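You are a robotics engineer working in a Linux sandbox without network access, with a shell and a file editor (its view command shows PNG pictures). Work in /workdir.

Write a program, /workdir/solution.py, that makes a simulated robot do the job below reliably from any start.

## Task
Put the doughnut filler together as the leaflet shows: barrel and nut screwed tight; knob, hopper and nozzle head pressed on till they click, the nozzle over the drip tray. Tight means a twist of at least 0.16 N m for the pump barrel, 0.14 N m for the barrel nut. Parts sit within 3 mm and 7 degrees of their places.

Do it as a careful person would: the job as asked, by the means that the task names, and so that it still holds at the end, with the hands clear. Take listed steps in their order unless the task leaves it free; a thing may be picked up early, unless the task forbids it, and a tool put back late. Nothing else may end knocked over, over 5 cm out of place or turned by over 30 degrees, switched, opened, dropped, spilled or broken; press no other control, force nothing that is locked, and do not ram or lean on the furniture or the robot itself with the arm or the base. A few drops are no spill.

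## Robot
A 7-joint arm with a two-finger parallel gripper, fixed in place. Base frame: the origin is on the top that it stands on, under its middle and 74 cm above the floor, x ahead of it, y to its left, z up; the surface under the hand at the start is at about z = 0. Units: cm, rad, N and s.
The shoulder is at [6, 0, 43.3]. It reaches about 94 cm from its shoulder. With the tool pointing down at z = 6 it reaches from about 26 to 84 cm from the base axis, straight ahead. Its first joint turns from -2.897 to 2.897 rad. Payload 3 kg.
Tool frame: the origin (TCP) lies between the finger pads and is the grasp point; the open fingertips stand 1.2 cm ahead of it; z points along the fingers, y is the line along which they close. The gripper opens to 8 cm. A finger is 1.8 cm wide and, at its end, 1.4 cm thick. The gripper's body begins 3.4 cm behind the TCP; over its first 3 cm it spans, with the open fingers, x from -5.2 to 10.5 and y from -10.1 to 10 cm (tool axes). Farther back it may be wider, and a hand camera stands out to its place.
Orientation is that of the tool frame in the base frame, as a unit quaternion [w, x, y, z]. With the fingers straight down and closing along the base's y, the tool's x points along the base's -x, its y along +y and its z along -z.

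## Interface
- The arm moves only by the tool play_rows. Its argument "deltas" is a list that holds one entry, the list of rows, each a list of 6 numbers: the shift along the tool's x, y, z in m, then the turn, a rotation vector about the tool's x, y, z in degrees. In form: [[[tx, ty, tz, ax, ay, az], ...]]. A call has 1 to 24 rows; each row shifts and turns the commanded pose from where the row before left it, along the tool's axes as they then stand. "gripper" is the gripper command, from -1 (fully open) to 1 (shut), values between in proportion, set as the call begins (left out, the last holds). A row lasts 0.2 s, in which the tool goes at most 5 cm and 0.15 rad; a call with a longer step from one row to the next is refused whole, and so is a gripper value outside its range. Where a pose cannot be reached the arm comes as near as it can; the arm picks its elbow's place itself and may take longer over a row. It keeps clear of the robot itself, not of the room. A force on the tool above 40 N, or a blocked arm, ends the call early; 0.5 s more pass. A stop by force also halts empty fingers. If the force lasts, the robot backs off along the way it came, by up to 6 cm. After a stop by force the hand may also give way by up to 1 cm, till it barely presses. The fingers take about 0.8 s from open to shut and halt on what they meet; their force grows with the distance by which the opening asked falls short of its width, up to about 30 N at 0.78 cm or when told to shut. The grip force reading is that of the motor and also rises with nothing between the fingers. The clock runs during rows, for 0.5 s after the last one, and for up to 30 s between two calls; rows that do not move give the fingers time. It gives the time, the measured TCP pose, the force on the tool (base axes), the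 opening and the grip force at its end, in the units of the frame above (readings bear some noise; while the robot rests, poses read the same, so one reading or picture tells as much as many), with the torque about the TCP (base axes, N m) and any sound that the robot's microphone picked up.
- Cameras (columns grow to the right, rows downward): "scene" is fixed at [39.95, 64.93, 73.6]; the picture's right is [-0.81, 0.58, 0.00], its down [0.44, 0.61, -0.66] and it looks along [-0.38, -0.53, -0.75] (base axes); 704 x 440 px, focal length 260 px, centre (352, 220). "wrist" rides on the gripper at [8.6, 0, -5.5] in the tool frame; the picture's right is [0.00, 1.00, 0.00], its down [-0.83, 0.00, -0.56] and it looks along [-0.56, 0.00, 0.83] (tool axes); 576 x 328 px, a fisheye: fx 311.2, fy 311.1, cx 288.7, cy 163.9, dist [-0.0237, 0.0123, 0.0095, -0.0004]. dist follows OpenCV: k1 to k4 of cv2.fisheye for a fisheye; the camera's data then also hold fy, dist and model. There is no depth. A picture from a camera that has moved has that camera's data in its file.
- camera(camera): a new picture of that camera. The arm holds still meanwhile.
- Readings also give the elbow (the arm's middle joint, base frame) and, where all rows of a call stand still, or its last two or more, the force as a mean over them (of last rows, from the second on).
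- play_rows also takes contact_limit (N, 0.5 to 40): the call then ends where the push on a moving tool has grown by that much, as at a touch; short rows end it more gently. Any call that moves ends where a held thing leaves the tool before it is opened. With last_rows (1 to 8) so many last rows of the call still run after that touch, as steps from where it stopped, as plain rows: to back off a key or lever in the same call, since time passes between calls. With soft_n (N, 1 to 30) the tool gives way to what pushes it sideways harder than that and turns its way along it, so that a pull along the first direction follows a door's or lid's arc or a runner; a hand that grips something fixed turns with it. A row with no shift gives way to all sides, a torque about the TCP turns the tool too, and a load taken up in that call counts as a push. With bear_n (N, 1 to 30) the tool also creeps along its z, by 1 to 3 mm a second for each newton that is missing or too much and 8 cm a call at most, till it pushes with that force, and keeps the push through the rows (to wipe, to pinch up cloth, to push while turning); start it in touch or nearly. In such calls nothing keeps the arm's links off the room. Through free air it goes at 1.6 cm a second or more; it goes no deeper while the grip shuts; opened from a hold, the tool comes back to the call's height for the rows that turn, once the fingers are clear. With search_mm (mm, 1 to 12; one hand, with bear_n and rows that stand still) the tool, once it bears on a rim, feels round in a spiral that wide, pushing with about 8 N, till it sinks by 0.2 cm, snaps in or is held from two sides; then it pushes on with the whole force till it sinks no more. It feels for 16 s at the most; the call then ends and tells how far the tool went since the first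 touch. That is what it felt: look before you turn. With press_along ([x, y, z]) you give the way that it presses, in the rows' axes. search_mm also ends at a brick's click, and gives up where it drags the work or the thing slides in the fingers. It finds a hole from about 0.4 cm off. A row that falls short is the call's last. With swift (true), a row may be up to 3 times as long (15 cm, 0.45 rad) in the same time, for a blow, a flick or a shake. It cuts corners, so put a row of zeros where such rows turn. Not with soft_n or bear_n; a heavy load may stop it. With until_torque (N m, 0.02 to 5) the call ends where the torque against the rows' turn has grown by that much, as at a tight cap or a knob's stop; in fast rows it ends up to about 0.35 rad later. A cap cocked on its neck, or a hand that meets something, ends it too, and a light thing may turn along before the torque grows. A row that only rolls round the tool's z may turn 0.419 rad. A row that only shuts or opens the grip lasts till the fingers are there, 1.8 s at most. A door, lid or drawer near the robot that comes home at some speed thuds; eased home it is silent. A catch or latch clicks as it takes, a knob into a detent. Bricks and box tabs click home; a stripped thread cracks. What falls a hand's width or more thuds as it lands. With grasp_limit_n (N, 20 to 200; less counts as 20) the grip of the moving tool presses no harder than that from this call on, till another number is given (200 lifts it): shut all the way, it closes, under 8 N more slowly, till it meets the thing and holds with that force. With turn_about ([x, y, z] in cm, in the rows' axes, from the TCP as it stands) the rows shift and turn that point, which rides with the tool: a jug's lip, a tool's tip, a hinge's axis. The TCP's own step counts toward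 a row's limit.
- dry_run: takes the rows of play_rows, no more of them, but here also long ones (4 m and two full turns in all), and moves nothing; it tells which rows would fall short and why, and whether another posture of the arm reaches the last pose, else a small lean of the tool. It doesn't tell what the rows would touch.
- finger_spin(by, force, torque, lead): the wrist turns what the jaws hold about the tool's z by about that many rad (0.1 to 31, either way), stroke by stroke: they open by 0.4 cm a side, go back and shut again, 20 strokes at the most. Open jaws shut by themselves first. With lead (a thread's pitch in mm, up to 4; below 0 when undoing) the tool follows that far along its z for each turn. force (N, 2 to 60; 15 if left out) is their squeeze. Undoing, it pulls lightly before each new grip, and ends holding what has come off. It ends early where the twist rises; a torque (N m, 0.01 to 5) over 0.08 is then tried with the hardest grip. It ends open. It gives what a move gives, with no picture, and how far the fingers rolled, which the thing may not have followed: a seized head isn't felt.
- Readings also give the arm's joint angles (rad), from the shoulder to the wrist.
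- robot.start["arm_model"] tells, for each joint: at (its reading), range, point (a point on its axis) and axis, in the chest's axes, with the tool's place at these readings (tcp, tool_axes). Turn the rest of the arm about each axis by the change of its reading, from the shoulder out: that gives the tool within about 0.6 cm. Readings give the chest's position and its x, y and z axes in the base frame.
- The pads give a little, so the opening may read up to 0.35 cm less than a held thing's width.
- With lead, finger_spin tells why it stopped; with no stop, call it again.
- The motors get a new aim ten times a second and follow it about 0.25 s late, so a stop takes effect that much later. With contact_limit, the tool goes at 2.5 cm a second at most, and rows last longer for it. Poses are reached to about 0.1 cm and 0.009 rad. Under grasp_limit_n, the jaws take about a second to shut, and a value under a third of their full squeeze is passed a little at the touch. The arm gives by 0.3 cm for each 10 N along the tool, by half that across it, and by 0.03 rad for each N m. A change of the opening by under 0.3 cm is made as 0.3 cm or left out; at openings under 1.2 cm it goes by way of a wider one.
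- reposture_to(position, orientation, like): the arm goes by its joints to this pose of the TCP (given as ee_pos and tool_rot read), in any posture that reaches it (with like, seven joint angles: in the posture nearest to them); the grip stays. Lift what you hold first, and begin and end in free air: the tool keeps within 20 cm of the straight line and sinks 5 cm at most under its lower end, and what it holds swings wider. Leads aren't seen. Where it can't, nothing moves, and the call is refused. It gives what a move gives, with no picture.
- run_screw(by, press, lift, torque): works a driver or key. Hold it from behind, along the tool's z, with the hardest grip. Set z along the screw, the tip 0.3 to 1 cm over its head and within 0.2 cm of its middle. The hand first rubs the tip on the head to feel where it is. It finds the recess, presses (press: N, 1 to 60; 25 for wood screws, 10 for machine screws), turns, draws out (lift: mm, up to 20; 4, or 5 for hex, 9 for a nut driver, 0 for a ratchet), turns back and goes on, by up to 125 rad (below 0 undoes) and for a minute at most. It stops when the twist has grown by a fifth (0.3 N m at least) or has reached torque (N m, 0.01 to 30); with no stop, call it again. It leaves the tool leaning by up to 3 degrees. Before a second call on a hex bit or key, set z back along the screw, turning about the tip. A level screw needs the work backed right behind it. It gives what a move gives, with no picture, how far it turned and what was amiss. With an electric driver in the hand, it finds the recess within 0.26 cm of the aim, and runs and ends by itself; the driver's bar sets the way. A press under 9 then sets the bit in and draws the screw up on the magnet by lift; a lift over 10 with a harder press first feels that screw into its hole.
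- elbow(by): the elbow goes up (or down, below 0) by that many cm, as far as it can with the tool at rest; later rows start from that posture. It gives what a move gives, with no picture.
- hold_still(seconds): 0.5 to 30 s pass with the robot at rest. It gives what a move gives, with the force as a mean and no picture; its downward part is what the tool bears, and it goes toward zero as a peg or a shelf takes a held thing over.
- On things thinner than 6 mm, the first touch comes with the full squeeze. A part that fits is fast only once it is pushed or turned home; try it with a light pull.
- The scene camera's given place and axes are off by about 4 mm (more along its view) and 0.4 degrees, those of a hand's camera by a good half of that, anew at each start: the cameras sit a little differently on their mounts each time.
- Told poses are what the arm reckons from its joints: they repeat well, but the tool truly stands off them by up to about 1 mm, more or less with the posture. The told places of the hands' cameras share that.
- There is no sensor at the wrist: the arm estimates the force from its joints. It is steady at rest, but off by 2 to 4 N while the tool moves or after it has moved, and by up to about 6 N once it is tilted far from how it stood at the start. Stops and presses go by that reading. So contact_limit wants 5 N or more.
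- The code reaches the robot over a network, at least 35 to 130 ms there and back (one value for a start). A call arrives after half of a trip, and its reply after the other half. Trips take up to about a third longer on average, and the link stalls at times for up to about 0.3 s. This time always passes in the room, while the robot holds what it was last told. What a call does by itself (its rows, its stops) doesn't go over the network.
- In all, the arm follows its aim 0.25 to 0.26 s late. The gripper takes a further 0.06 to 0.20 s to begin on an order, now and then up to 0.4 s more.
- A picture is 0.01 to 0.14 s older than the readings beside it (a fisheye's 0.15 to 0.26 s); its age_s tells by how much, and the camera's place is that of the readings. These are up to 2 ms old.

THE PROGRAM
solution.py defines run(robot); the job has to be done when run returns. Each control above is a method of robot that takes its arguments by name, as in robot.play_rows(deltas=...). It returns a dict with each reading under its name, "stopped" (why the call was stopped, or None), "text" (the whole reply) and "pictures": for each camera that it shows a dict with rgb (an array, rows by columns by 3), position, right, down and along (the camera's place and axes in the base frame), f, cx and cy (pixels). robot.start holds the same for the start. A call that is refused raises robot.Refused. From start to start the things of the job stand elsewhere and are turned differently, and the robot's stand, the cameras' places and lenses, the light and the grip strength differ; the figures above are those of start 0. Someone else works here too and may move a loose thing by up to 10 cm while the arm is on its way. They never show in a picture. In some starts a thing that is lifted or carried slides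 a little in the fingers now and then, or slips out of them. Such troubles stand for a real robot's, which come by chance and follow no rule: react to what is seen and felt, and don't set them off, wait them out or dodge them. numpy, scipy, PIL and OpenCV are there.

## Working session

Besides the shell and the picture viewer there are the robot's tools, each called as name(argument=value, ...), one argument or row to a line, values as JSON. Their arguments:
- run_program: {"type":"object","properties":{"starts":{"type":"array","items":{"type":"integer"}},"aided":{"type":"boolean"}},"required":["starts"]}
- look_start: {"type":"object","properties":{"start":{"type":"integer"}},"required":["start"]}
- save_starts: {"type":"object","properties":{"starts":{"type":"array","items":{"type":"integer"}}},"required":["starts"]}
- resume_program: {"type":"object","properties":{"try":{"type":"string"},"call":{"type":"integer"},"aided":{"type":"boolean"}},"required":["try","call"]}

Start 0 reads:
clock: 0.0
ee_pos: [54.4, -13.06, 25.77]
tool_rot: [0.001, 0.0, 1.0, 0.0]
contact_force: [0.0, 0.0, 0.0]
moment: [0.0, 0.0, 0.0]
width: 8.01
grasp_force: 0.1
joint angles: [-0.675, 0.159, 0.403, 2.391, -0.108, 0.606, -0.187]
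elbow: [17.79, -5.29, 73.3]
chest position: [-0.0, -0.02, 43.31]
chest axes: [[1.0, 0.0004, 0.0], [-0.0004, 1.0, 0.0], [0.0, 0.0, 1.0]]
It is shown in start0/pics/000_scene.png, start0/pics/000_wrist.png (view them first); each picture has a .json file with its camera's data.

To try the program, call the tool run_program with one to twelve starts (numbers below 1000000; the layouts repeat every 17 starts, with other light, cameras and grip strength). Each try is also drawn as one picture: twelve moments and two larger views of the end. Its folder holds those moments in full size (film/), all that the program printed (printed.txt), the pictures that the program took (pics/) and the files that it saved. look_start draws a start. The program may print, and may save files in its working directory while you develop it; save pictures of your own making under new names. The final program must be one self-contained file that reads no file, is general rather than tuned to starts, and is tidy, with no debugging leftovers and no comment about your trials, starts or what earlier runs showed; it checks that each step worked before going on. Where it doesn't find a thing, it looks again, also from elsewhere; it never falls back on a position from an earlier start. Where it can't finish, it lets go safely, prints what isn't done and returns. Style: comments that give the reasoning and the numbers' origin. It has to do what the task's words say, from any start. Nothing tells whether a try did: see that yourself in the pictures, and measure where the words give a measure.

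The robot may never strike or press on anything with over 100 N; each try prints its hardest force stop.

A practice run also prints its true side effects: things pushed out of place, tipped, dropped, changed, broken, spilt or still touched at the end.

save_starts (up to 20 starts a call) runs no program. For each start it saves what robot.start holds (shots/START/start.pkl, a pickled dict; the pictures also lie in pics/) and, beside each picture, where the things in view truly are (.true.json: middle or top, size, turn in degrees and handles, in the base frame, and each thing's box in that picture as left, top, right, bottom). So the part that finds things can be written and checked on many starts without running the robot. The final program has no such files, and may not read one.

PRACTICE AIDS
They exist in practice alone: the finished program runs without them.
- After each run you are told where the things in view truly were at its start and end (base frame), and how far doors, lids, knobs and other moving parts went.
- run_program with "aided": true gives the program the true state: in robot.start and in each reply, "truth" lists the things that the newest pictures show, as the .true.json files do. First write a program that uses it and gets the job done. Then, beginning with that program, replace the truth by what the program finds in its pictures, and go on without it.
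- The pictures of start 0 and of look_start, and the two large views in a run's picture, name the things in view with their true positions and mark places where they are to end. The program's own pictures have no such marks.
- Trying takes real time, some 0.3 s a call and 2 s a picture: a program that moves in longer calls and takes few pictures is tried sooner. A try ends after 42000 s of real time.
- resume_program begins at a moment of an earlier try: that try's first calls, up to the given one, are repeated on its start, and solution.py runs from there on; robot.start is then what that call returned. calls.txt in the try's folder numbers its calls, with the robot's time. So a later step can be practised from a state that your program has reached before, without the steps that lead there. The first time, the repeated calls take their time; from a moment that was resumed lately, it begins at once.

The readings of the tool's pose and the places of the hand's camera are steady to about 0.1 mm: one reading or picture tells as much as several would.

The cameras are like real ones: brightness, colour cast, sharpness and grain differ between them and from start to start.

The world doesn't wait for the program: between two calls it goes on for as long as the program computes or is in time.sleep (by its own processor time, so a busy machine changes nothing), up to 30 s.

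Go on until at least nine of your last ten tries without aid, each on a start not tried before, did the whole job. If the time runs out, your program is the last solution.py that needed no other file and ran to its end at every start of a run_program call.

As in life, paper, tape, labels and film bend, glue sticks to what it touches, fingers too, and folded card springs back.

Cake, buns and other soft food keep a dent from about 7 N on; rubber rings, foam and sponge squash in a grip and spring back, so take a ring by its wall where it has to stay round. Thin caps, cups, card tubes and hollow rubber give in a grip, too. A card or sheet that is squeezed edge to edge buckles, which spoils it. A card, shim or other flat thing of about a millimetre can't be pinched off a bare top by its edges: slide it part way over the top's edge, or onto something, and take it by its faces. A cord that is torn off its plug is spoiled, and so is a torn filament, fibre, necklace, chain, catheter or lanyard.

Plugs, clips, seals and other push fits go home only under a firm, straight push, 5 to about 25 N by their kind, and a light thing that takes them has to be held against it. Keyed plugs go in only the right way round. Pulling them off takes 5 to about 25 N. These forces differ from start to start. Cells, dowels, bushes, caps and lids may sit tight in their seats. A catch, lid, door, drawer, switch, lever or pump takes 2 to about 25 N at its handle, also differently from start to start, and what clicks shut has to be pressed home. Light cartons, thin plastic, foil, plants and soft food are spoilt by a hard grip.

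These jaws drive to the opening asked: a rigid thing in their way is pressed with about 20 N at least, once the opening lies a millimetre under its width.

```bash
cd /workdir; ls -laR . | head -50; cat start0/pics/*.json; nproc; free -g; python3 -c "import cv2, numpy, scipy; print(cv2.__version__, numpy.__version__, scipy.__version__)"
```

```text
.:
total 16
drwxr-xr-x  4 agent agent 4096 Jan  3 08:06 .
drwxr-xr-x 22 root  root  4096 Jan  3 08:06 ..
drwxr-xr-x  2 agent agent 4096 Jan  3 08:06 pics
drwxr-xr-x  3 agent agent 4096 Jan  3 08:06 start0

./pics:
total 8
drwxr-xr-x 2 agent agent 4096 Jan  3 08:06 .
drwxr-xr-x 4 agent agent 4096 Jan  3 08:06 ..

./start0:
total 12
drwxr-xr-x 3 agent agent 4096 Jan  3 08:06 .
drwxr-xr-x 4 agent agent 4096 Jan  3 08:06 ..
drwxr-xr-x 2 agent agent 4096 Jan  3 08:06 pics

./start0/pics:
total 784
drwxr-xr-x 2 agent agent   4096 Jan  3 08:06 .
drwxr-xr-x 3 agent agent   4096 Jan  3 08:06 ..
-rw-r--r-- 1 agent agent    192 Jan  1  1970 000_scene.json
-rw-r--r-- 1 agent agent 472126 Jan  1  1970 000_scene.png
-rw-r--r-- 1 agent agent    270 Jan  1  1970 000_wrist.json
-rw-r--r-- 1 agent agent 310895 Jan  1  1970 000_wrist.png
{"position": [39.95, 64.93, 73.6], "right": [-0.8133, 0.5818, 0.0], "down": [0.4387, 0.6133, -0.6569], "along": [-0.3822, -0.5342, -0.754], "f": 260.4, "cx": 352.0, "cy": 220.0, "age_s": 0.04}{"position": [45.66, -13.11, 31.22], "right": [-0.0014, 1.0, -0.0011], "down": [0.827, 0.0018, 0.5623], "along": [0.5623, -0.0001, -0.827], "f": 311.2, "cx": 288.7, "cy": 163.9, "fy": 311.1, "dist": [-0.0237, 0.0123, 0.0095, -0.0004], "model": "fisheye", "age_s": 0.224}2
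               total        used        free      shared  buff/cache   available
Mem:               3           0           3           0           0           3
Swap:              0           0           0
4.12.0 2.3.5 1.16.1
```

View /workdir/start0/pics/000_scene.png

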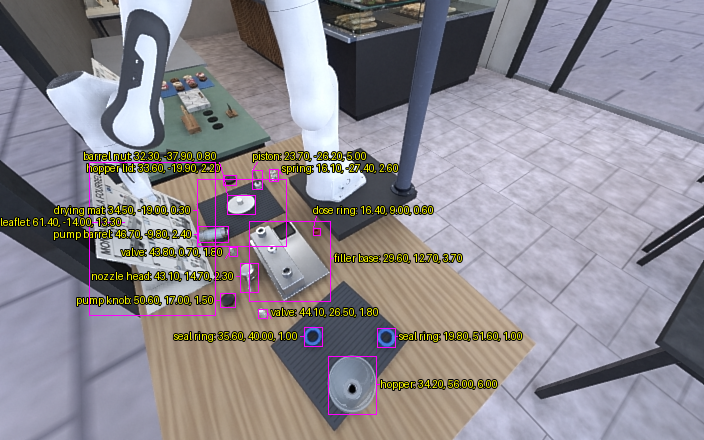

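View /workdir/start0/pics/000_wrist.png

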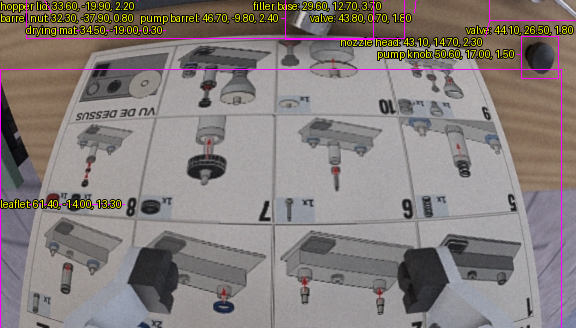

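save_starts(
  starts=[0,1,2,3,4,5,6,7,8,9,10,11,12,13,14,15,16],
)

```text
shots/0: start.pkl, pics/000_scene.true.json, pics/000_wrist.true.json
shots/1: start.pkl, pics/000_scene.true.json, pics/000_wrist.true.json
shots/2: start.pkl, pics/000_scene.true.json, pics/000_wrist.true.json
shots/3: start.pkl, pics/000_scene.true.json, pics/000_wrist.true.json
shots/4: start.pkl, pics/000_scene.true.json, pics/000_wrist.true.json
shots/5: start.pkl, pics/000_scene.true.json, pics/000_wrist.true.json
shots/6: start.pkl, pics/000_scene.true.json, pics/000_wrist.true.json
shots/7: start.pkl, pics/000_scene.true.json, pics/000_wrist.true.json
shots/8: start.pkl, pics/000_scene.true.json, pics/000_wrist.true.json
shots/9: start.pkl, pics/000_scene.true.json, pics/000_wrist.true.json
shots/10: start.pkl, pics/000_scene.true.json, pics/000_wrist.true.json
shots/11: start.pkl, pics/000_scene.true.json, pics/000_wrist.true.json
shots/12: start.pkl, pics/000_scene.true.json, pics/000_wrist.true.json
shots/13: start.pkl, pics/000_scene.true.json, pics/000_wrist.true.json
shots/14: start.pkl, pics/000_scene.true.json, pics/000_wrist.true.json
shots/15: start.pkl, pics/000_scene.true.json, pics/000_wrist.true.json
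shots/16: start.pkl, pics/000_scene.true.json, pics/000_wrist.true.json
```

```bash
cd /workdir; ls -R shots/0; cat shots/0/pics/000_scene.true.json; echo; cat shots/0/pics/000_wrist.true.json; python3 -c "
import pickle
d=pickle.load(open('shots/0/start.pkl','rb'))
for k,v in d.items():
    if k!='pictures': print(k, v)
for k,v in d['pictures'].items():
    print(k,{a:(b if a!='rgb' else b.shape) for a,b in v.items()})
"
```

```text
shots/0:
pics
start.pkl

shots/0/pics:
000_scene.json
000_scene.png
000_scene.true.json
000_wrist.json
000_wrist.png
000_wrist.true.json
{"time_s": 0.0, "things": [{"name": "filler base", "centre": [29.6, 12.7, 3.7], "size": [27.0, 16.0, 7.4], "yaw": -89.0, "tilt": 0, "foot_top_z": [0.0, 7.4], "box": [249, 221, 330, 301]}, {"name": "valve", "centre": [44.1, 26.5, 1.8], "size": [1.6, 1.6, 3.6], "yaw": -100.0, "tilt": 0, "foot_top_z": [0.0, 3.6], "box": [258, 309, 267, 318]}, {"name": "seal ring", "centre": [35.6, 40.0, 1.0], "size": [4.6, 4.6, 0.9], "yaw": 20.0, "tilt": 0, "foot_top_z": [0.5, 1.4], "box": [304, 327, 322, 346]}, {"name": "valve", "centre": [43.8, 0.7, 1.8], "size": [1.6, 1.6, 3.6], "yaw": 179.0, "tilt": 0, "foot_top_z": [0.0, 3.6], "box": [229, 247, 237, 256]}, {"name": "seal ring", "centre": [19.8, 51.6, 1.0], "size": [4.6, 4.6, 0.9], "yaw": -80.0, "tilt": 0, "foot_top_z": [0.5, 1.4], "box": [377, 328, 395, 347]}, {"name": "hopper lid", "centre": [33.6, -19.9, 2.2], "size": [10.4, 10.4, 3.3], "yaw": -157.0, "tilt": 0, "foot_top_z": [0.5, 3.8], "box": [227, 195, 255, 214]}, {"name": "spring", "centre": [16.1, -27.4, 2.6], "size": [2.5, 2.3, 5.1], "yaw": 137.0, "tilt": 0, "foot_top_z": [0.0, 5.1], "box": [269, 169, 278, 181]}, {"name": "piston", "centre": [23.7, -26.2, 5.0], "size": [2.8, 2.8, 9.0], "yaw": 27.0, "tilt": 0, "foot_top_z":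 [0.5, 9.5], "box": [252, 170, 262, 189]}, {"name": "dose ring", "centre": [16.4, 9.0, 0.6], "size": [2.6, 2.6, 1.2], "yaw": -38.0, "tilt": 0, "foot_top_z": [0.0, 1.2], "box": [313, 228, 320, 235]}, {"name": "hopper", "centre": [34.2, 56.0, 6.0], "size": [10.1, 10.1, 11.0], "yaw": -93.0, "tilt": 0, "foot_top_z": [0.5, 11.5], "box": [328, 356, 376, 414]}, {"name": "nozzle head", "centre": [43.1, 14.7, 2.3], "size": [4.3, 10.0, 4.6], "yaw": 166.0, "tilt": 0, "foot_top_z": [0.0, 4.6], "box": [240, 263, 258, 292]}, {"name": "pump barrel", "centre": [46.7, -9.8, 2.4], "size": [4.0, 4.0, 8.5], "yaw": -22.0, "tilt": 89, "foot_top_z": [0.3, 4.4], "box": [198, 226, 228, 242]}, {"name": "barrel nut", "centre": [32.3, -37.9, 0.8], "size": [5.0, 5.0, 1.6], "yaw": -85.0, "tilt": 0, "foot_top_z": [0.0, 1.6], "box": [223, 175, 236, 185]}, {"name": "pump knob", "centre": [50.6, 17.0, 1.5], "size": [3.8, 3.8, 2.9], "yaw": -158.0, "tilt": 0, "foot_top_z": [0.0, 2.9], "box": [220, 293, 235, 307]}, {"name": "leaflet", "centre": [61.4, -14.0, 13.3], "size": [42.0, 19.3, 26.5], "yaw": -90.0, "tilt": 0, "foot_top_z": [0.0, 26.5], "box": [89, 162, 215, 315]}, {"name": "drying mat", "centre": [34.5, -19.0, 0.3], "size": [25.0, 27.0, 0.5], "yaw": -90.0, "tilt": 0, "foot_top_z": [0.0, 0.5], "box": [197, 179, 286, 246]}]}
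{"time_s": 0.0, "things": [{"name": "filler base", "centre": [29.6, 12.7, 3.7], "size": [27.0, 16.0, 7.4], "yaw": -89.0, "tilt": 0, "foot_top_z": [0.0, 7.4], "box": [388, -184, 616, -16]}, {"name": "valve", "centre": [44.1, 26.5, 1.8], "size": [1.6, 1.6, 3.6], "yaw": -100.0, "tilt": 0, "foot_top_z": [0.0, 3.6], "box": [580, 10, 611, 36]}, {"name": "seal ring", "centre": [35.6, 40.0, 1.0], "size": [4.6, 4.6, 0.9], "yaw": 20.0, "tilt": 0, "foot_top_z": [0.5, 1.4]}, {"name": "valve", "centre": [43.8, 0.7, 1.8], "size": [1.6, 1.6, 3.6], "yaw": 179.0, "tilt": 0, "foot_top_z": [0.0, 3.6], "box": [418, -41, 451, -18]}, {"name": "seal ring", "centre": [19.8, 51.6, 1.0], "size": [4.6, 4.6, 0.9], "yaw": -80.0, "tilt": 0, "foot_top_z": [0.5, 1.4]}, {"name": "hopper lid", "centre": [33.6, -19.9, 2.2], "size": [10.4, 10.4, 3.3], "yaw": -157.0, "tilt": 0, "foot_top_z": [0.5, 3.8], "box": [131, -192, 272, -76]}, {"name": "spring", "centre": [16.1, -27.4, 2.6], "size": [2.5, 2.3, 5.1], "yaw": 137.0, "tilt": 0, "foot_top_z": [0.0, 5.1]}, {"name": "piston", "centre": [23.7, -26.2, 5.0], "size": [2.8, 2.8, 9.0], "yaw": 27.0, "tilt": 0, "foot_top_z": [0.5, 9.5]}, {"name": "dose ring", "centre": [16.4, 9.0, 0.6], "size": [2.6, 2.6, 1.2], "yaw": -38.0, "tilt": 0, "foot_top_z": [0.0, 1.2]}, {"name": "hopper", "centre": [34.2, 56.0, 6.0], "size": [10.1, 10.1, 11.0], "yaw": -93.0, "tilt": 0, "foot_top_z": [0.5, 11.5]}, {"name": "nozzle head", "centre": [43.1, 14.7, 2.3], "size": [4.3, 10.0, 4.6], "yaw": 166.0, "tilt": 0, "foot_top_z": [0.0, 4.6], "box": [489, -56, 579, 20]}, {"name": "pump barrel", "centre": [46.7, -9.8, 2.4], "size": [4.0, 4.0, 8.5], "yaw": -22.0, "tilt": 89, "foot_top_z": [0.3, 4.4], "box": [285, -64, 373, 39]}, {"name": "barrel nut", "centre": [32.3, -37.9, 0.8], "size": [5.0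, 5.0, 1.6], "yaw": -85.0, "tilt": 0, "foot_top_z": [0.0, 1.6], "box": [7, -150, 95, -64]}, {"name": "pump knob", "centre": [50.6, 17.0, 1.5], "size": [3.8, 3.8, 2.9], "yaw": -158.0, "tilt": 0, "foot_top_z": [0.0, 2.9], "box": [521, 36, 558, 78]}, {"name": "leaflet", "centre": [61.4, -14.0, 13.3], "size": [42.0, 19.3, 26.5], "yaw": -90.0, "tilt": 0, "foot_top_z": [0.0, 26.5], "box": [0, 69, 561, 343]}, {"name": "drying mat", "centre": [34.5, -19.0, 0.3], "size": [25.0, 27.0, 0.5], "yaw": -90.0, "tilt": 0, "foot_top_z": [0.0, 0.5], "box": [26, -188, 404, 38]}]}stopped None
text clock: 0.0
ee_pos: [54.4, -13.06, 25.77]
tool_rot: [0.001, 0.0, 1.0, 0.0]
contact_force: [0.0, 0.0, 0.0]
moment: [0.0, 0.0, 0.0]
width: 8.01
grasp_force: 0.1
joint angles: [-0.675, 0.159, 0.403, 2.391, -0.108, 0.606, -0.187]
elbow: [17.79, -5.29, 73.3]
chest position: [-0.0, -0.02, 43.31]
chest axes: [[1.0, 0.0004, 0.0], [-0.0004, 1.0, 0.0], [0.0, 0.0, 1.0]]
clock 0.0
ee_pos [54.4, -13.06, 25.77]
tool_rot [0.001, 0.0, 1.0, 0.0]
contact_force [0.0, 0.0, 0.0]
moment [0.0, 0.0, 0.0]
width 8.01
grasp_force 0.1
joint angles [-0.675, 0.159, 0.403, 2.391, -0.108, 0.606, -0.187]
elbow [17.79, -5.29, 73.3]
chest position [-0.0, -0.02, 43.31]
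chest axes [[1.0, 0.0004, 0.0], [-0.0004, 1.0, 0.0], [0.0, 0.0, 1.0]]
arm_model {'at': [-0.67457, 0.15865, 0.40317, 2.3911, -0.10804, 0.60615, -0.18675], 'range': [[-2.86234, 2.86234], [-1.72788, 1.72788], [-2.86234, 2.86234], [0.10472, 3.03687], [-2.86234, 2.86234], [-0.57596, 3.12414], [-3.64774, 2.07694]], 'point': [[6.0, 0.0, 0.0], [6.0, 0.0, 0.0], [9.9, -3.12, 31.21], [17.77, -5.27, 30.01], [45.75, -11.46, 3.15], [45.75, -11.46, 3.15], [54.41, -13.09, -7.55]], 'axis': [[0.0, 0.0, 1.0], [0.6246, 0.7809, 0.0], [0.1234, -0.0987, 0.9874], [0.272, 0.9603, 0.062], [0.5606, -0.1057, -0.8213], [0.186, 0.9825, 0.0005], [0.0009, 0.0003, -1.0]], 'slides': [False, False, False, False, False, False, False], 'tcp': [54.42, -13.09, -17.55], 'tool_axes': [[-1.0, 0.0003, -0.0009], [0.0003, 1.0, 0.0003], [0.0009, 0.0003, -1.0]]}
scene {'position': array([39.95, 64.93, 73.6 ]), 'right': array([-0.8133,  0.5818,  0.    ]), 'down': array([ 0.4387,  0.6133, -0.6569]), 'along': array([-0.3822, -0.5342, -0.754 ]), 'f': 260.4, 'cx': 352.0, 'cy': 220.0, 'age_s': 0.04, 'rgb': (440, 704, 3)}
wrist {'position': array([ 45.66, -13.11,  31.22]), 'right': array([-0.0014,  1.    , -0.0011]), 'down': array([0.827 , 0.0018, 0.5623]), 'along': array([ 5.623e-01, -1.000e-04, -8.270e-01]), 'f': 311.2, 'cx': 288.7, 'cy': 163.9, 'fy': 311.1, 'dist': array([-0.0237,  0.0123,  0.0095, -0.0004]), 'model': 'fisheye', 'age_s': 0.224, 'rgb': (328, 576, 3)}
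```

```bash
cd /workdir; cat > lay.py <<'E'
import json,pickle,sys
for s in range(17):
    t=json.load(open(f'shots/{s}/pics/000_scene.true.json'))['things']
    d=pickle.load(open(f'shots/{s}/start.pkl','rb'))
    print('---',s,d['ee_pos'],d['pictures']['scene']['position'],d['pictures']['scene']['f'],d['chest position'])
    for x in t: print('  ',x['name'],x['centre'],x['size'] if s<2 or x['name'] in('filler base','dose ring','hopper','drying mat') else '',int(x['yaw']),x['tilt'] or '',{k:v for k,v in x.items() if k not in('name','centre','size','yaw','tilt','foot_top_z','box')} or '')
E
python3 lay.py | head -120
python3 -c "
import cv2,numpy as np,pickle
ims=[pickle.load(open(f'shots/{s}/start.pkl','rb'))['pictures']['scene']['rgb'][:,:,::-1] for s in range(17)]
cv2.imwrite('a.png',np.vstack([np.hstack(ims[i*2:i*2+2]) for i in range(3)]))
cv2.imwrite('b.png',cv2.resize(ims[0][140:440,80:480],None,fx=4,fy=4,interpolation=cv2.INTER_CUBIC))
"
```

```text
--- 0 [54.4, -13.06, 25.77] [39.95 64.93 73.6 ] 260.4 [-0.0, -0.02, 43.31]
   filler base [29.6, 12.7, 3.7] [27.0, 16.0, 7.4] -89  
   valve [44.1, 26.5, 1.8] [1.6, 1.6, 3.6] -100  
   seal ring [35.6, 40.0, 1.0] [4.6, 4.6, 0.9] 20  
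   valve [43.8, 0.7, 1.8] [1.6, 1.6, 3.6] 179  
   seal ring [19.8, 51.6, 1.0] [4.6, 4.6, 0.9] -80  
   hopper lid [33.6, -19.9, 2.2] [10.4, 10.4, 3.3] -157  
   spring [16.1, -27.4, 2.6] [2.5, 2.3, 5.1] 137  
   piston [23.7, -26.2, 5.0] [2.8, 2.8, 9.0] 27  
   dose ring [16.4, 9.0, 0.6] [2.6, 2.6, 1.2] -38  
   hopper [34.2, 56.0, 6.0] [10.1, 10.1, 11.0] -93  
   nozzle head [43.1, 14.7, 2.3] [4.3, 10.0, 4.6] 166  
   pump barrel [46.7, -9.8, 2.4] [4.0, 4.0, 8.5] -22 89 
   barrel nut [32.3, -37.9, 0.8] [5.0, 5.0, 1.6] -85  
   pump knob [50.6, 17.0, 1.5] [3.8, 3.8, 2.9] -158  
   leaflet [61.4, -14.0, 13.3] [42.0, 19.3, 26.5] -90  
   drying mat [34.5, -19.0, 0.3] [25.0, 27.0, 0.5] -90  
--- 1 [24.38, 33.53, 29.23] [ 40.05 -49.94  73.6 ] 329.1 [0.02, 0.01, 43.29]
   filler base [37.2, 9.3, 3.7] [27.0, 16.0, 7.4] -42  
   valve [37.8, -9.3, 1.8] [1.6, 1.6, 3.6] -63  
   seal ring [11.0, 47.9, 1.0] [4.6, 4.6, 0.9] -73  
   valve [68.2, -14.4, 2.3] [1.6, 1.6, 3.6] -46  
   seal ring [3.4, 34.6, 1.0] [4.6, 4.6, 0.9] -42  
   hopper lid [63.7, -22.6, 2.2] [10.4, 10.4, 3.3] -116  
   spring [49.4, 17.8, 2.6] [2.5, 2.3, 5.1] -30  
   piston [60.2, -6.7, 5.0] [2.8, 2.8, 9.0] -25  
   dose ring [45.9, -7.3, 1.1] [2.6, 2.6, 1.2] 141  
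   hopper [22.2, 40.9, 6.0] [10.1, 10.1, 11.0] 137  
   nozzle head [32.8, 38.9, 2.8] [4.3, 10.0, 4.6] 133  
   pump barrel [40.5, -34.5, 2.0] [4.0, 4.0, 8.5] -39 91 
   barrel nut [49.2, -17.7, 1.2] [5.0, 5.0, 1.6] 120 11 
   pump knob [20.5, 1.5, 1.5] [3.8, 3.8, 2.9] -142  
   drying mat [15.7, 36.3, 0.3] [25.0, 27.0, 0.5] -42  
--- 2 [46.53, -5.03, 35.29] [ 5.01 49.93 73.59] 314.4 [-0.01, 0.01, 43.31]
   filler base [37.0, 2.6, 3.7] [27.0, 16.0, 7.4] -38  
   valve [43.4, 28.6, 1.8]  -175  
   seal ring [24.1, 21.0, 1.0]  142  
   valve [43.0, -24.1, 2.3]  74  
   seal ring [30.3, 25.2, 1.0]  -141  
   hopper lid [65.6, -30.4, 2.2]  74  
   spring [22.9, -11.4, 2.6]  -10  
   piston [32.6, -17.2, 4.5]  -104  
   dose ring [58.6, -21.4, 1.1] [2.6, 2.6, 1.2] -83  
   hopper [21.9, 35.3, 6.0] [10.1, 10.1, 11.0] 56  
   nozzle head [-5.8, 29.8, 2.3]  -161  
   pump barrel [44.1, 15.3, 2.0]  -58 91 
   barrel nut [54.1, -11.5, 1.3]  -16  
   pump knob [11.3, 29.7, 2.0]  66  
   leaflet [73.5, 3.7, 13.3]  -44  
   drying mat [58.2, -20.9, 0.3] [25.0, 27.0, 0.5] -30  
--- 3 [34.87, -28.92, 27.45] [ 5.05 49.94 57.6 ] 284.0 [-0.02, 0.0, 43.29]
   filler base [38.2, 3.6, 3.7] [27.0, 16.0, 7.4] -54  
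   valve [42.0, 18.7, 1.8]  -143  
   seal ring [8.4, 38.8, 0.8]  121 8 
   valve [72.2, -25.8, 1.8]  176  
   seal ring [39.2, 33.1, 0.5]  56  
   hopper lid [76.8, -16.5, 2.2]  -154  
   spring [47.9, 21.0, 2.6]  -156  
   piston [29.7, -13.7, 4.5]  114  
   dose ring [52.9, -24.0, 1.0] [2.6, 2.6, 1.2] -67 17 
   hopper [50.5, 36.5, 5.5] [10.1, 10.1, 11.0] -36  
   nozzle head [21.1, 34.7, 2.8]  -146  
   pump barrel [62.2, -16.5, 2.5]  40 91 
   barrel nut [54.2, -13.0, 1.3]  -21  
   pump knob [24.1, 46.8, 1.5]  36  
   drying mat [62.6, -13.8, 0.3] [25.0, 27.0, 0.5] -45  
--- 4 [50.09, -4.42, 32.81] [21.99 49.93 73.59] 312.6 [-0.01, -0.0, 43.3]
   filler base [34.0, 9.1, 3.7] [27.0, 16.0, 7.4] -41  
   valve [13.7, 51.7, 0.8]  46 90 
   seal ring [9.9, 25.5, 1.0]  -45  
   valve [58.6, -4.6, 2.3]  -163  
   seal ring [-2.9, 38.6, 0.5]  132  
   hopper lid [73.3, -12.4, 2.2]  -156  
   spring [50.6, 16.9, 2.6]  22  
   piston [64.4, -7.4, 5.0]  -162  
   dose ring [28.8, -17.7, 0.6] [2.6, 2.6, 1.2] 10  
   hopper [25.2, 37.3, 6.0] [10.1, 10.1, 11.0] -51  
   nozzle head [40.4, 23.5, 2.3]  59  
   pump barrel [54.7, 0.2, 2.5]  32 91 
   barrel nut [34.9, -26.3, 0.8]  -86  
   pump knob [17.0, 43.3, 2.0]  -170  
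   drying mat [59.0, -10.3, 0.3] [25.0, 27.0, 0.5] -45  
   leaflet [74.5, 12.3, 13.3]  -45  
--- 5 [44.97, -15.13, 33.32] [22.04 49.94 73.6 ] 235.9 [-0.0, 0.01, 43.3]
   filler base [32.1, 19.5, 3.7] [27.0, 16.0, 7.4] -86  
   valve [37.2, 49.1, 2.3]  -150  
   seal ring [32.0, 39.0, 1.0]  60  
   valve [30.3, -18.2, 2.3]  -47  
   seal ring [52.0, 47.8, 0.5]  132  
   hopper lid [41.7, -10.4, 2.2]  -176  
   spring [22.2, -26.6, 2.6]  -128  
   piston [28.4, 0.6, 5.0]  131  
   dose ring [17.5, 14.2, 0.6] [2.6, 2.6, 1.2] 148  
   hopper [37.1, 59.7, 6.0] [10.1, 10.1, 11.0] 109  
   nozzle head [51.6, 37.2, 2.3]  -81  
   pump barrel [26.9, -8.7, 2.5]  33 91 
   barrel nut [44.3, -20.9, 1.3]  -126  
   pump knob [48.8, 29.2, 1.5]  128  
   leaflet [60.2, -0.4, 13.3]  -93  
   drying mat [34.5, -9.0, 0.3] [25.0, 27.0, 0.5] -90  
--- 6 [31.82, -28.2, 35.94] [22.01 49.92 57.61] 240.7 [-0.0, 0.02, 43.3]
   filler base [43.8, -3.5, 3.7] [27.0, 16.0, 7.4] 140  
   valve [47.8, 14.5, 1.8]  -116  
   seal ring [17.0, 11.3, 1.0]  -45  
   valve [71.5, -9.7, 0.8]  -51 94 
   seal ring [6.3, 28.4, 0.5]  -62  
   hopper lid [79.7, -29.7, 2.2]  101  
   spring [56.6, -49.0, 2.6]  -159  
   piston [38.4, -16.3, 4.5]  -35  
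   dose ring [65.7, -34.6, 1.1] [2.6, 2.6, 1.2] 149  
   hopper [35.0, 32.4, 3.8] [10.1, 10.1, 11.0] -82 70 
   nozzle head [32.3, 16.8, 2.8]  -55  
   pump barrel [64.4, -9.7, 2.0]  123 91 
   barrel nut [41.9, -25.1, 0.8]  -81  
   pump knob [33.0, -11.9, 1.5]  -40  
--- 7 [37.75, 25.74, 35.59] [ 5.08 49.96 57.61] 293.2 [0.01, 0.01, 43.31]
   filler base [46.7, -1.4, 3.7] [27.0, 16.0, 7.4] -45  
   valve [23.3, 43.0, 1.8]  -143  
   seal ring [52.8, 13.2, 0.5]  -85  
   valve [66.0, -32.5, 2.3]  9  
```

View /workdir/a.png

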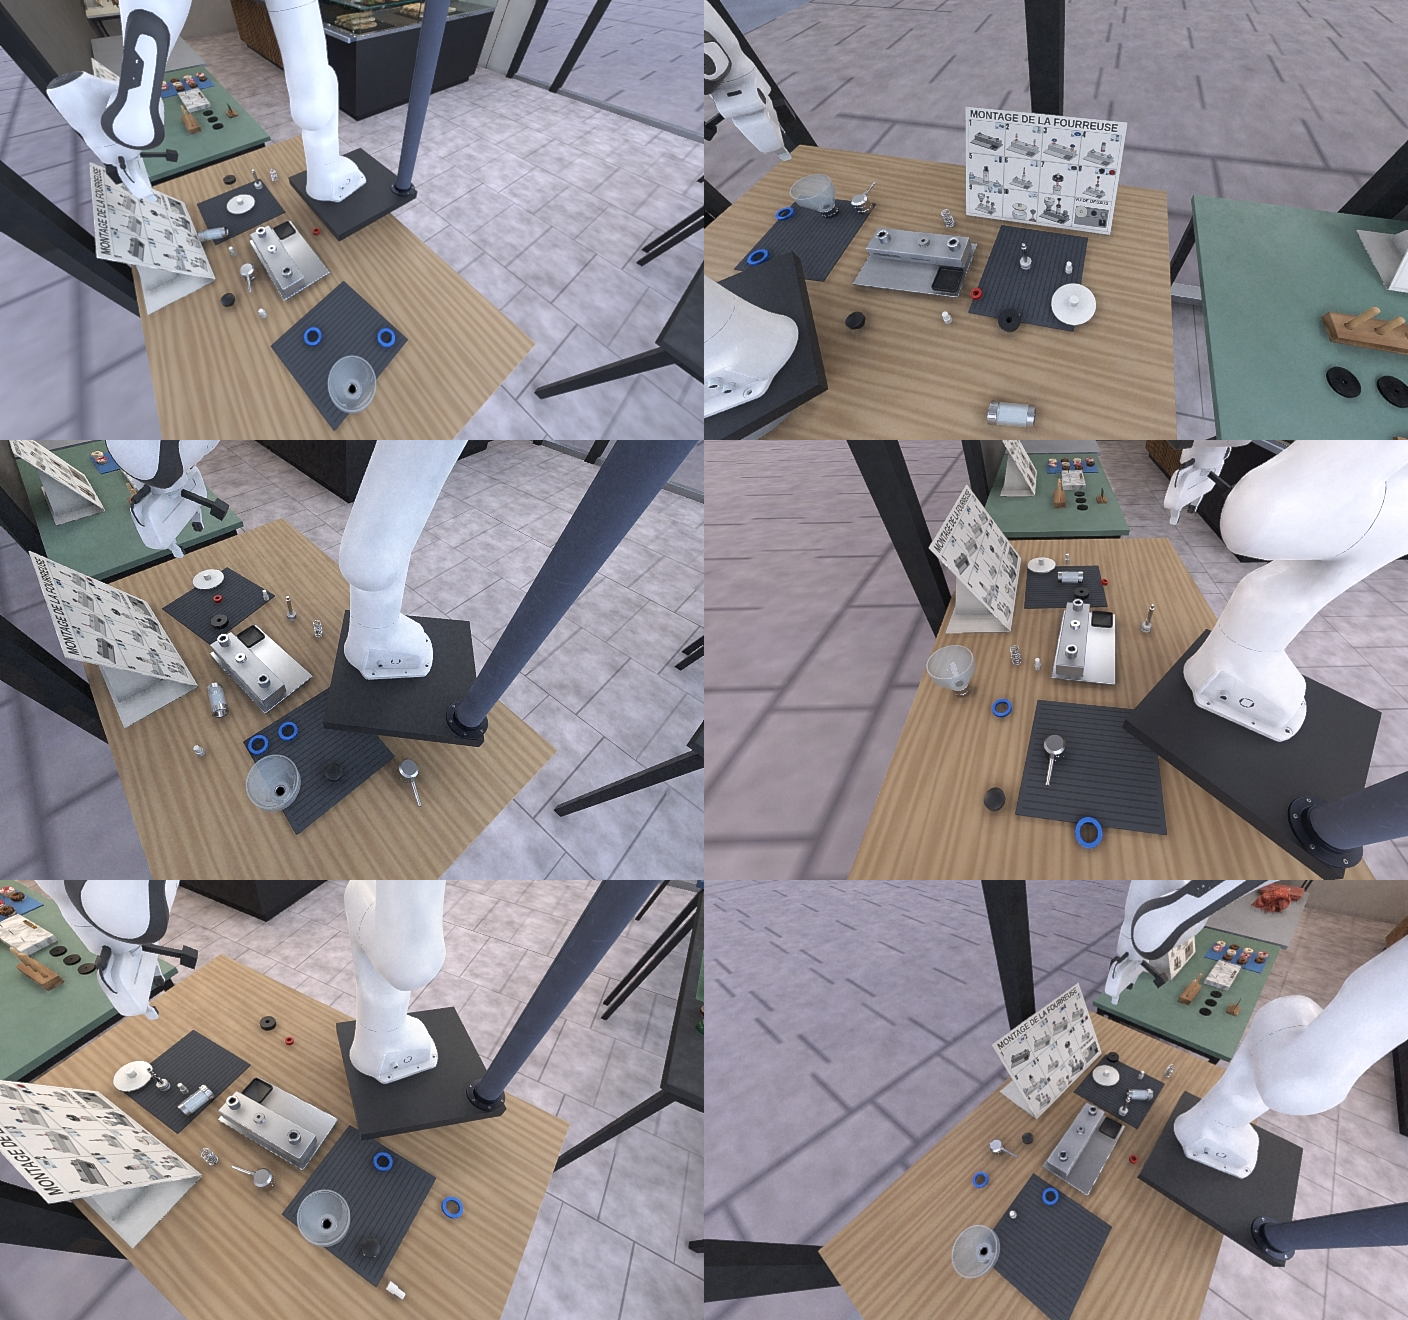

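View /workdir/b.png

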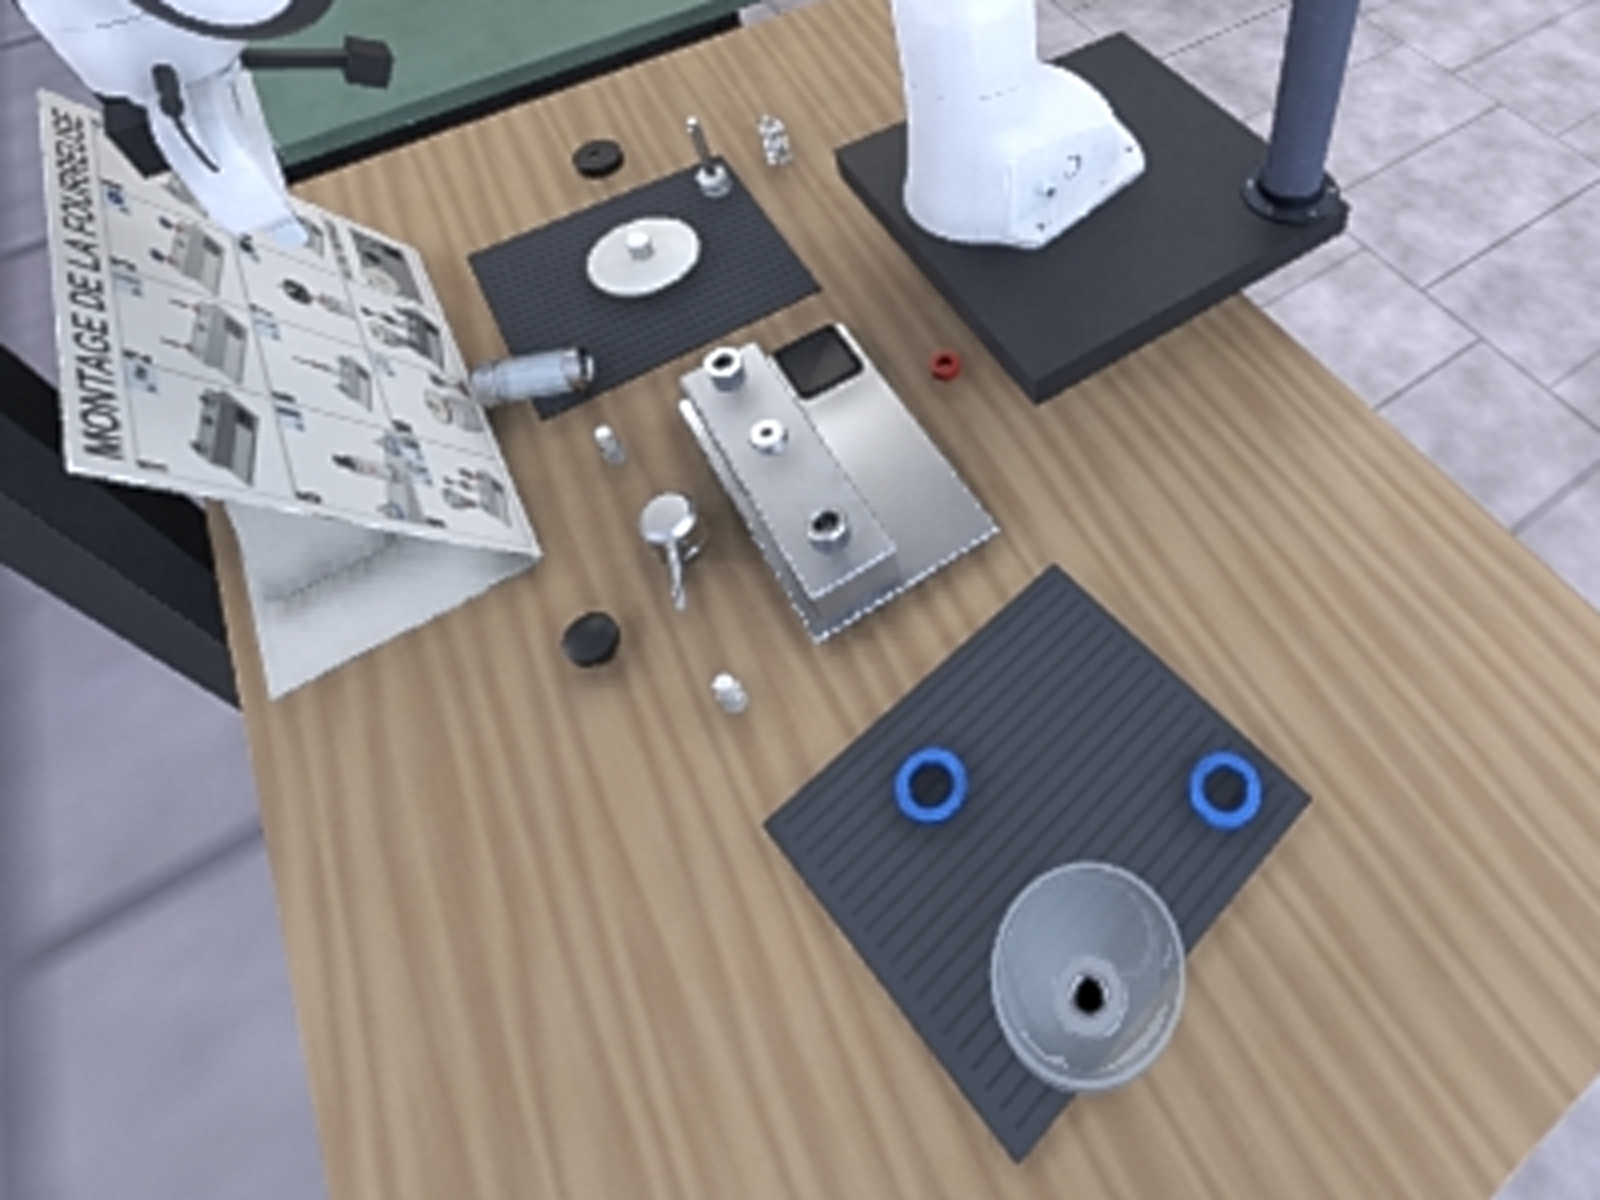

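```bash
cd /workdir; cat > lay.py <<'E'
import json,pickle,sys
ab={'filler base':'BASE','valve':'v','seal ring':'s','hopper lid':'lid','spring':'spr','piston':'pis','dose ring':'dose','hopper':'hop','nozzle head':'noz','pump barrel':'bar','barrel nut':'nut','pump knob':'knob','leaflet':'leaf','drying mat':'mat'}
for s in map(int,sys.argv[1:]):
    t=json.load(open(f'shots/{s}/pics/000_scene.true.json'))['things']
    d=pickle.load(open(f'shots/{s}/start.pkl','rb'))
    print('---',s,d['ee_pos'],d['pictures']['scene']['position'].round(),d['pictures']['scene']['f'])
    print('  ','; '.join(f"{ab.get(x['name'],x['name'])} {x['centre'][0]:.0f},{x['centre'][1]:.0f}"+(f" y{x['yaw']:.0f}" if x['name'] in('filler base','leaflet') else '')+(f" T{x['tilt']}" if x['tilt'] else '')+('' if 'box' in x else ' NB') for x in t))
E
python3 lay.py $(seq 0 16)
python3 -c "
import cv2,numpy as np,pickle
ims=[pickle.load(open(f'shots/{s}/start.pkl','rb'))['pictures']['scene']['rgb'][:,:,::-1] for s in range(17)]
ims.append(ims[0]*0)
cv2.imwrite('a.png',np.vstack([np.hstack(ims[6+i*2:6+i*2+2]) for i in range(3)]))
cv2.imwrite('b.png',np.vstack([np.hstack(ims[12+i*2:12+i*2+2]) for i in range(3)]))
"
```

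```text
--- 0 [54.4, -13.06, 25.77] [40. 65. 74.] 260.4
   BASE 30,13 y-89; v 44,26; s 36,40; v 44,1; s 20,52; lid 34,-20; spr 16,-27; pis 24,-26; dose 16,9; hop 34,56; noz 43,15; bar 47,-10 T89; nut 32,-38; knob 51,17; leaf 61,-14 y-90; mat 34,-19
--- 1 [24.38, 33.53, 29.23] [ 40. -50.  74.] 329.1
   BASE 37,9 y-42; v 38,-9; s 11,48; v 68,-14; s 3,35; lid 64,-23; spr 49,18; pis 60,-7; dose 46,-7; hop 22,41; noz 33,39; bar 40,-34 T91; nut 49,-18 T11; knob 20,2; mat 16,36
--- 2 [46.53, -5.03, 35.29] [ 5. 50. 74.] 314.4
   BASE 37,3 y-38; v 43,29; s 24,21; v 43,-24; s 30,25; lid 66,-30; spr 23,-11; pis 33,-17; dose 59,-21; hop 22,35; noz -6,30; bar 44,15 T91; nut 54,-12; knob 11,30; leaf 74,4 y-44; mat 58,-21
--- 3 [34.87, -28.92, 27.45] [ 5. 50. 58.] 284.0
   BASE 38,4 y-54; v 42,19; s 8,39 T8; v 72,-26; s 39,33; lid 77,-16; spr 48,21; pis 30,-14; dose 53,-24 T17; hop 50,36; noz 21,35; bar 62,-16 T91; nut 54,-13; knob 24,47; mat 63,-14
--- 4 [50.09, -4.42, 32.81] [22. 50. 74.] 312.6
   BASE 34,9 y-41; v 14,52 T90; s 10,26; v 59,-5; s -3,39; lid 73,-12; spr 51,17; pis 64,-7; dose 29,-18; hop 25,37; noz 40,24; bar 55,0 T91; nut 35,-26; knob 17,43; mat 59,-10; leaf 74,12 y-45
--- 5 [44.97, -15.13, 33.32] [22. 50. 74.] 235.9
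   BASE 32,20 y-86; v 37,49; s 32,39; v 30,-18; s 52,48; lid 42,-10; spr 22,-27; pis 28,1; dose 18,14; hop 37,60; noz 52,37; bar 27,-9 T91; nut 44,-21; knob 49,29; leaf 60,-0 y-93; mat 34,-9
--- 6 [31.82, -28.2, 35.94] [22. 50. 58.] 240.7
   BASE 44,-4 y140; v 48,14; s 17,11; v 72,-10 T94; s 6,28; lid 80,-30; spr 57,-49; pis 38,-16; dose 66,-35; hop 35,32 T70; noz 32,17; bar 64,-10 T91; nut 42,-25; knob 33,-12
--- 7 [37.75, 25.74, 35.59] [ 5. 50. 58.] 293.2
   BASE 47,-1 y-45; v 23,43; s 53,13; v 66,-32; s 8,31; lid 76,-28; spr 61,8; pis 55,-40; dose 38,-10; hop 33,23; noz 57,27; bar 64,-10 T91; nut 66,-22; knob 39,33; mat 26,19
--- 8 [37.21, 29.43, 28.5] [ 5. 50. 58.] 255.4
   BASE 33,8 y-47; v 42,25; s 7,25; v 54,-23; s -3,40; lid 57,-6; spr 39,30; pis 45,22; dose 29,-16; hop 13,48; noz 26,39 T9; bar 51,14 T91; nut 59,-19; knob 23,-4; mat 13,33
--- 9 [47.96, -0.09, 32.15] [22. 50. 74.] 235.9
   BASE 37,32 y2; v 46,46; s -1,39; v 51,17; s -6,30 T13; lid 79,38; spr 61,22; pis 76,9; dose 68,31; hop 17,50; noz 20,63; bar 64,40 T91; nut 66,12; knob 28,49
--- 10 [26.05, -34.54, 31.94] [40. 50. 74.] 296.0
   BASE 41,-2 y-48; v 17,34; s 22,22; v 65,-32; s 9,36; lid 75,-16; spr 68,-29; pis 59,-28; dose 53,-16; hop 25,43; noz 46,21; bar 81,-30 T91; nut 70,-39; knob 42,32 T64
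--- 11 [36.82, -40.83, 26.19] [40. 50. 58.] 235.9
   BASE 27,-19 y-90; v 26,0; s 49,-0; v 42,-33; s 17,31; lid 28,-41; spr 10,-35; pis 26,-58; dose 10,-26; hop 36,30; noz 35,4; bar 8,-54 T91; nut 30,-67; knob 50,-18; leaf 56,-46 y-90; mat 30,-49
--- 12 [31.09, 44.9, 29.11] [ 5. 50. 58.] 250.6
   BASE 28,18 y-44; v 23,36 T90; s 12,31; v 30,-20; s -9,38; lid 68,-6 T5 NB; spr 43,5; pis 34,-16 T98; dose 52,12; hop 3,50; noz 17,46 T14; bar 20,-9 T91; nut 61,-22; knob 31,38; mat 4,36
--- 13 [45.03, 6.43, 36.69] [ 22. -50.  74.] 307.4
   BASE 49,-3 y-144; v 41,8; s 77,-3; v 32,-14; s 60,38; lid 26,-31; spr 15,-40; pis 21,8; dose 25,-20; hop 84,35 T70; noz 66,19; bar 16,-26 T91; nut 3,-31; knob 70,4
--- 14 [46.85, 12.55, 30.72] [22. 65. 74.] 350.1
   BASE 22,23 y-45; v 17,8; s -10,60; v 41,24; s -20,45; lid 40,10; spr 21,40; pis 48,-18; dose 36,-1; hop 8,59; noz 34,30; bar 18,-10 T91; nut 46,-1; knob 36,42; leaf 60,26 y-45; mat 45,4
--- 15 [33.23, 31.84, 36.38] [ 40. -50.  74.] 256.0
   BASE 34,8 y-43; v 26,25; s 1,47; v 50,19; s 9,38; lid 68,-10; spr 54,6 T90; pis 43,17; dose 46,-35; hop 23,44; noz 46,26; bar 46,-10 T91; nut 76,-20; knob 17,28; mat 17,32
--- 16 [47.73, 9.92, 26.77] [ 5. 65. 74.] 309.0
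   BASE 34,10 y-49; v 39,36; s 10,26; v 43,-5 T90; s -5,25; lid 73,-18 T4; spr 56,7; pis 47,-34; dose 40,-17; hop 5,46 T70; noz 28,46 T8; bar 52,-9 T91; nut 63,-9; knob 25,-4; leaf 74,12 y-45; mat 60,-10
```

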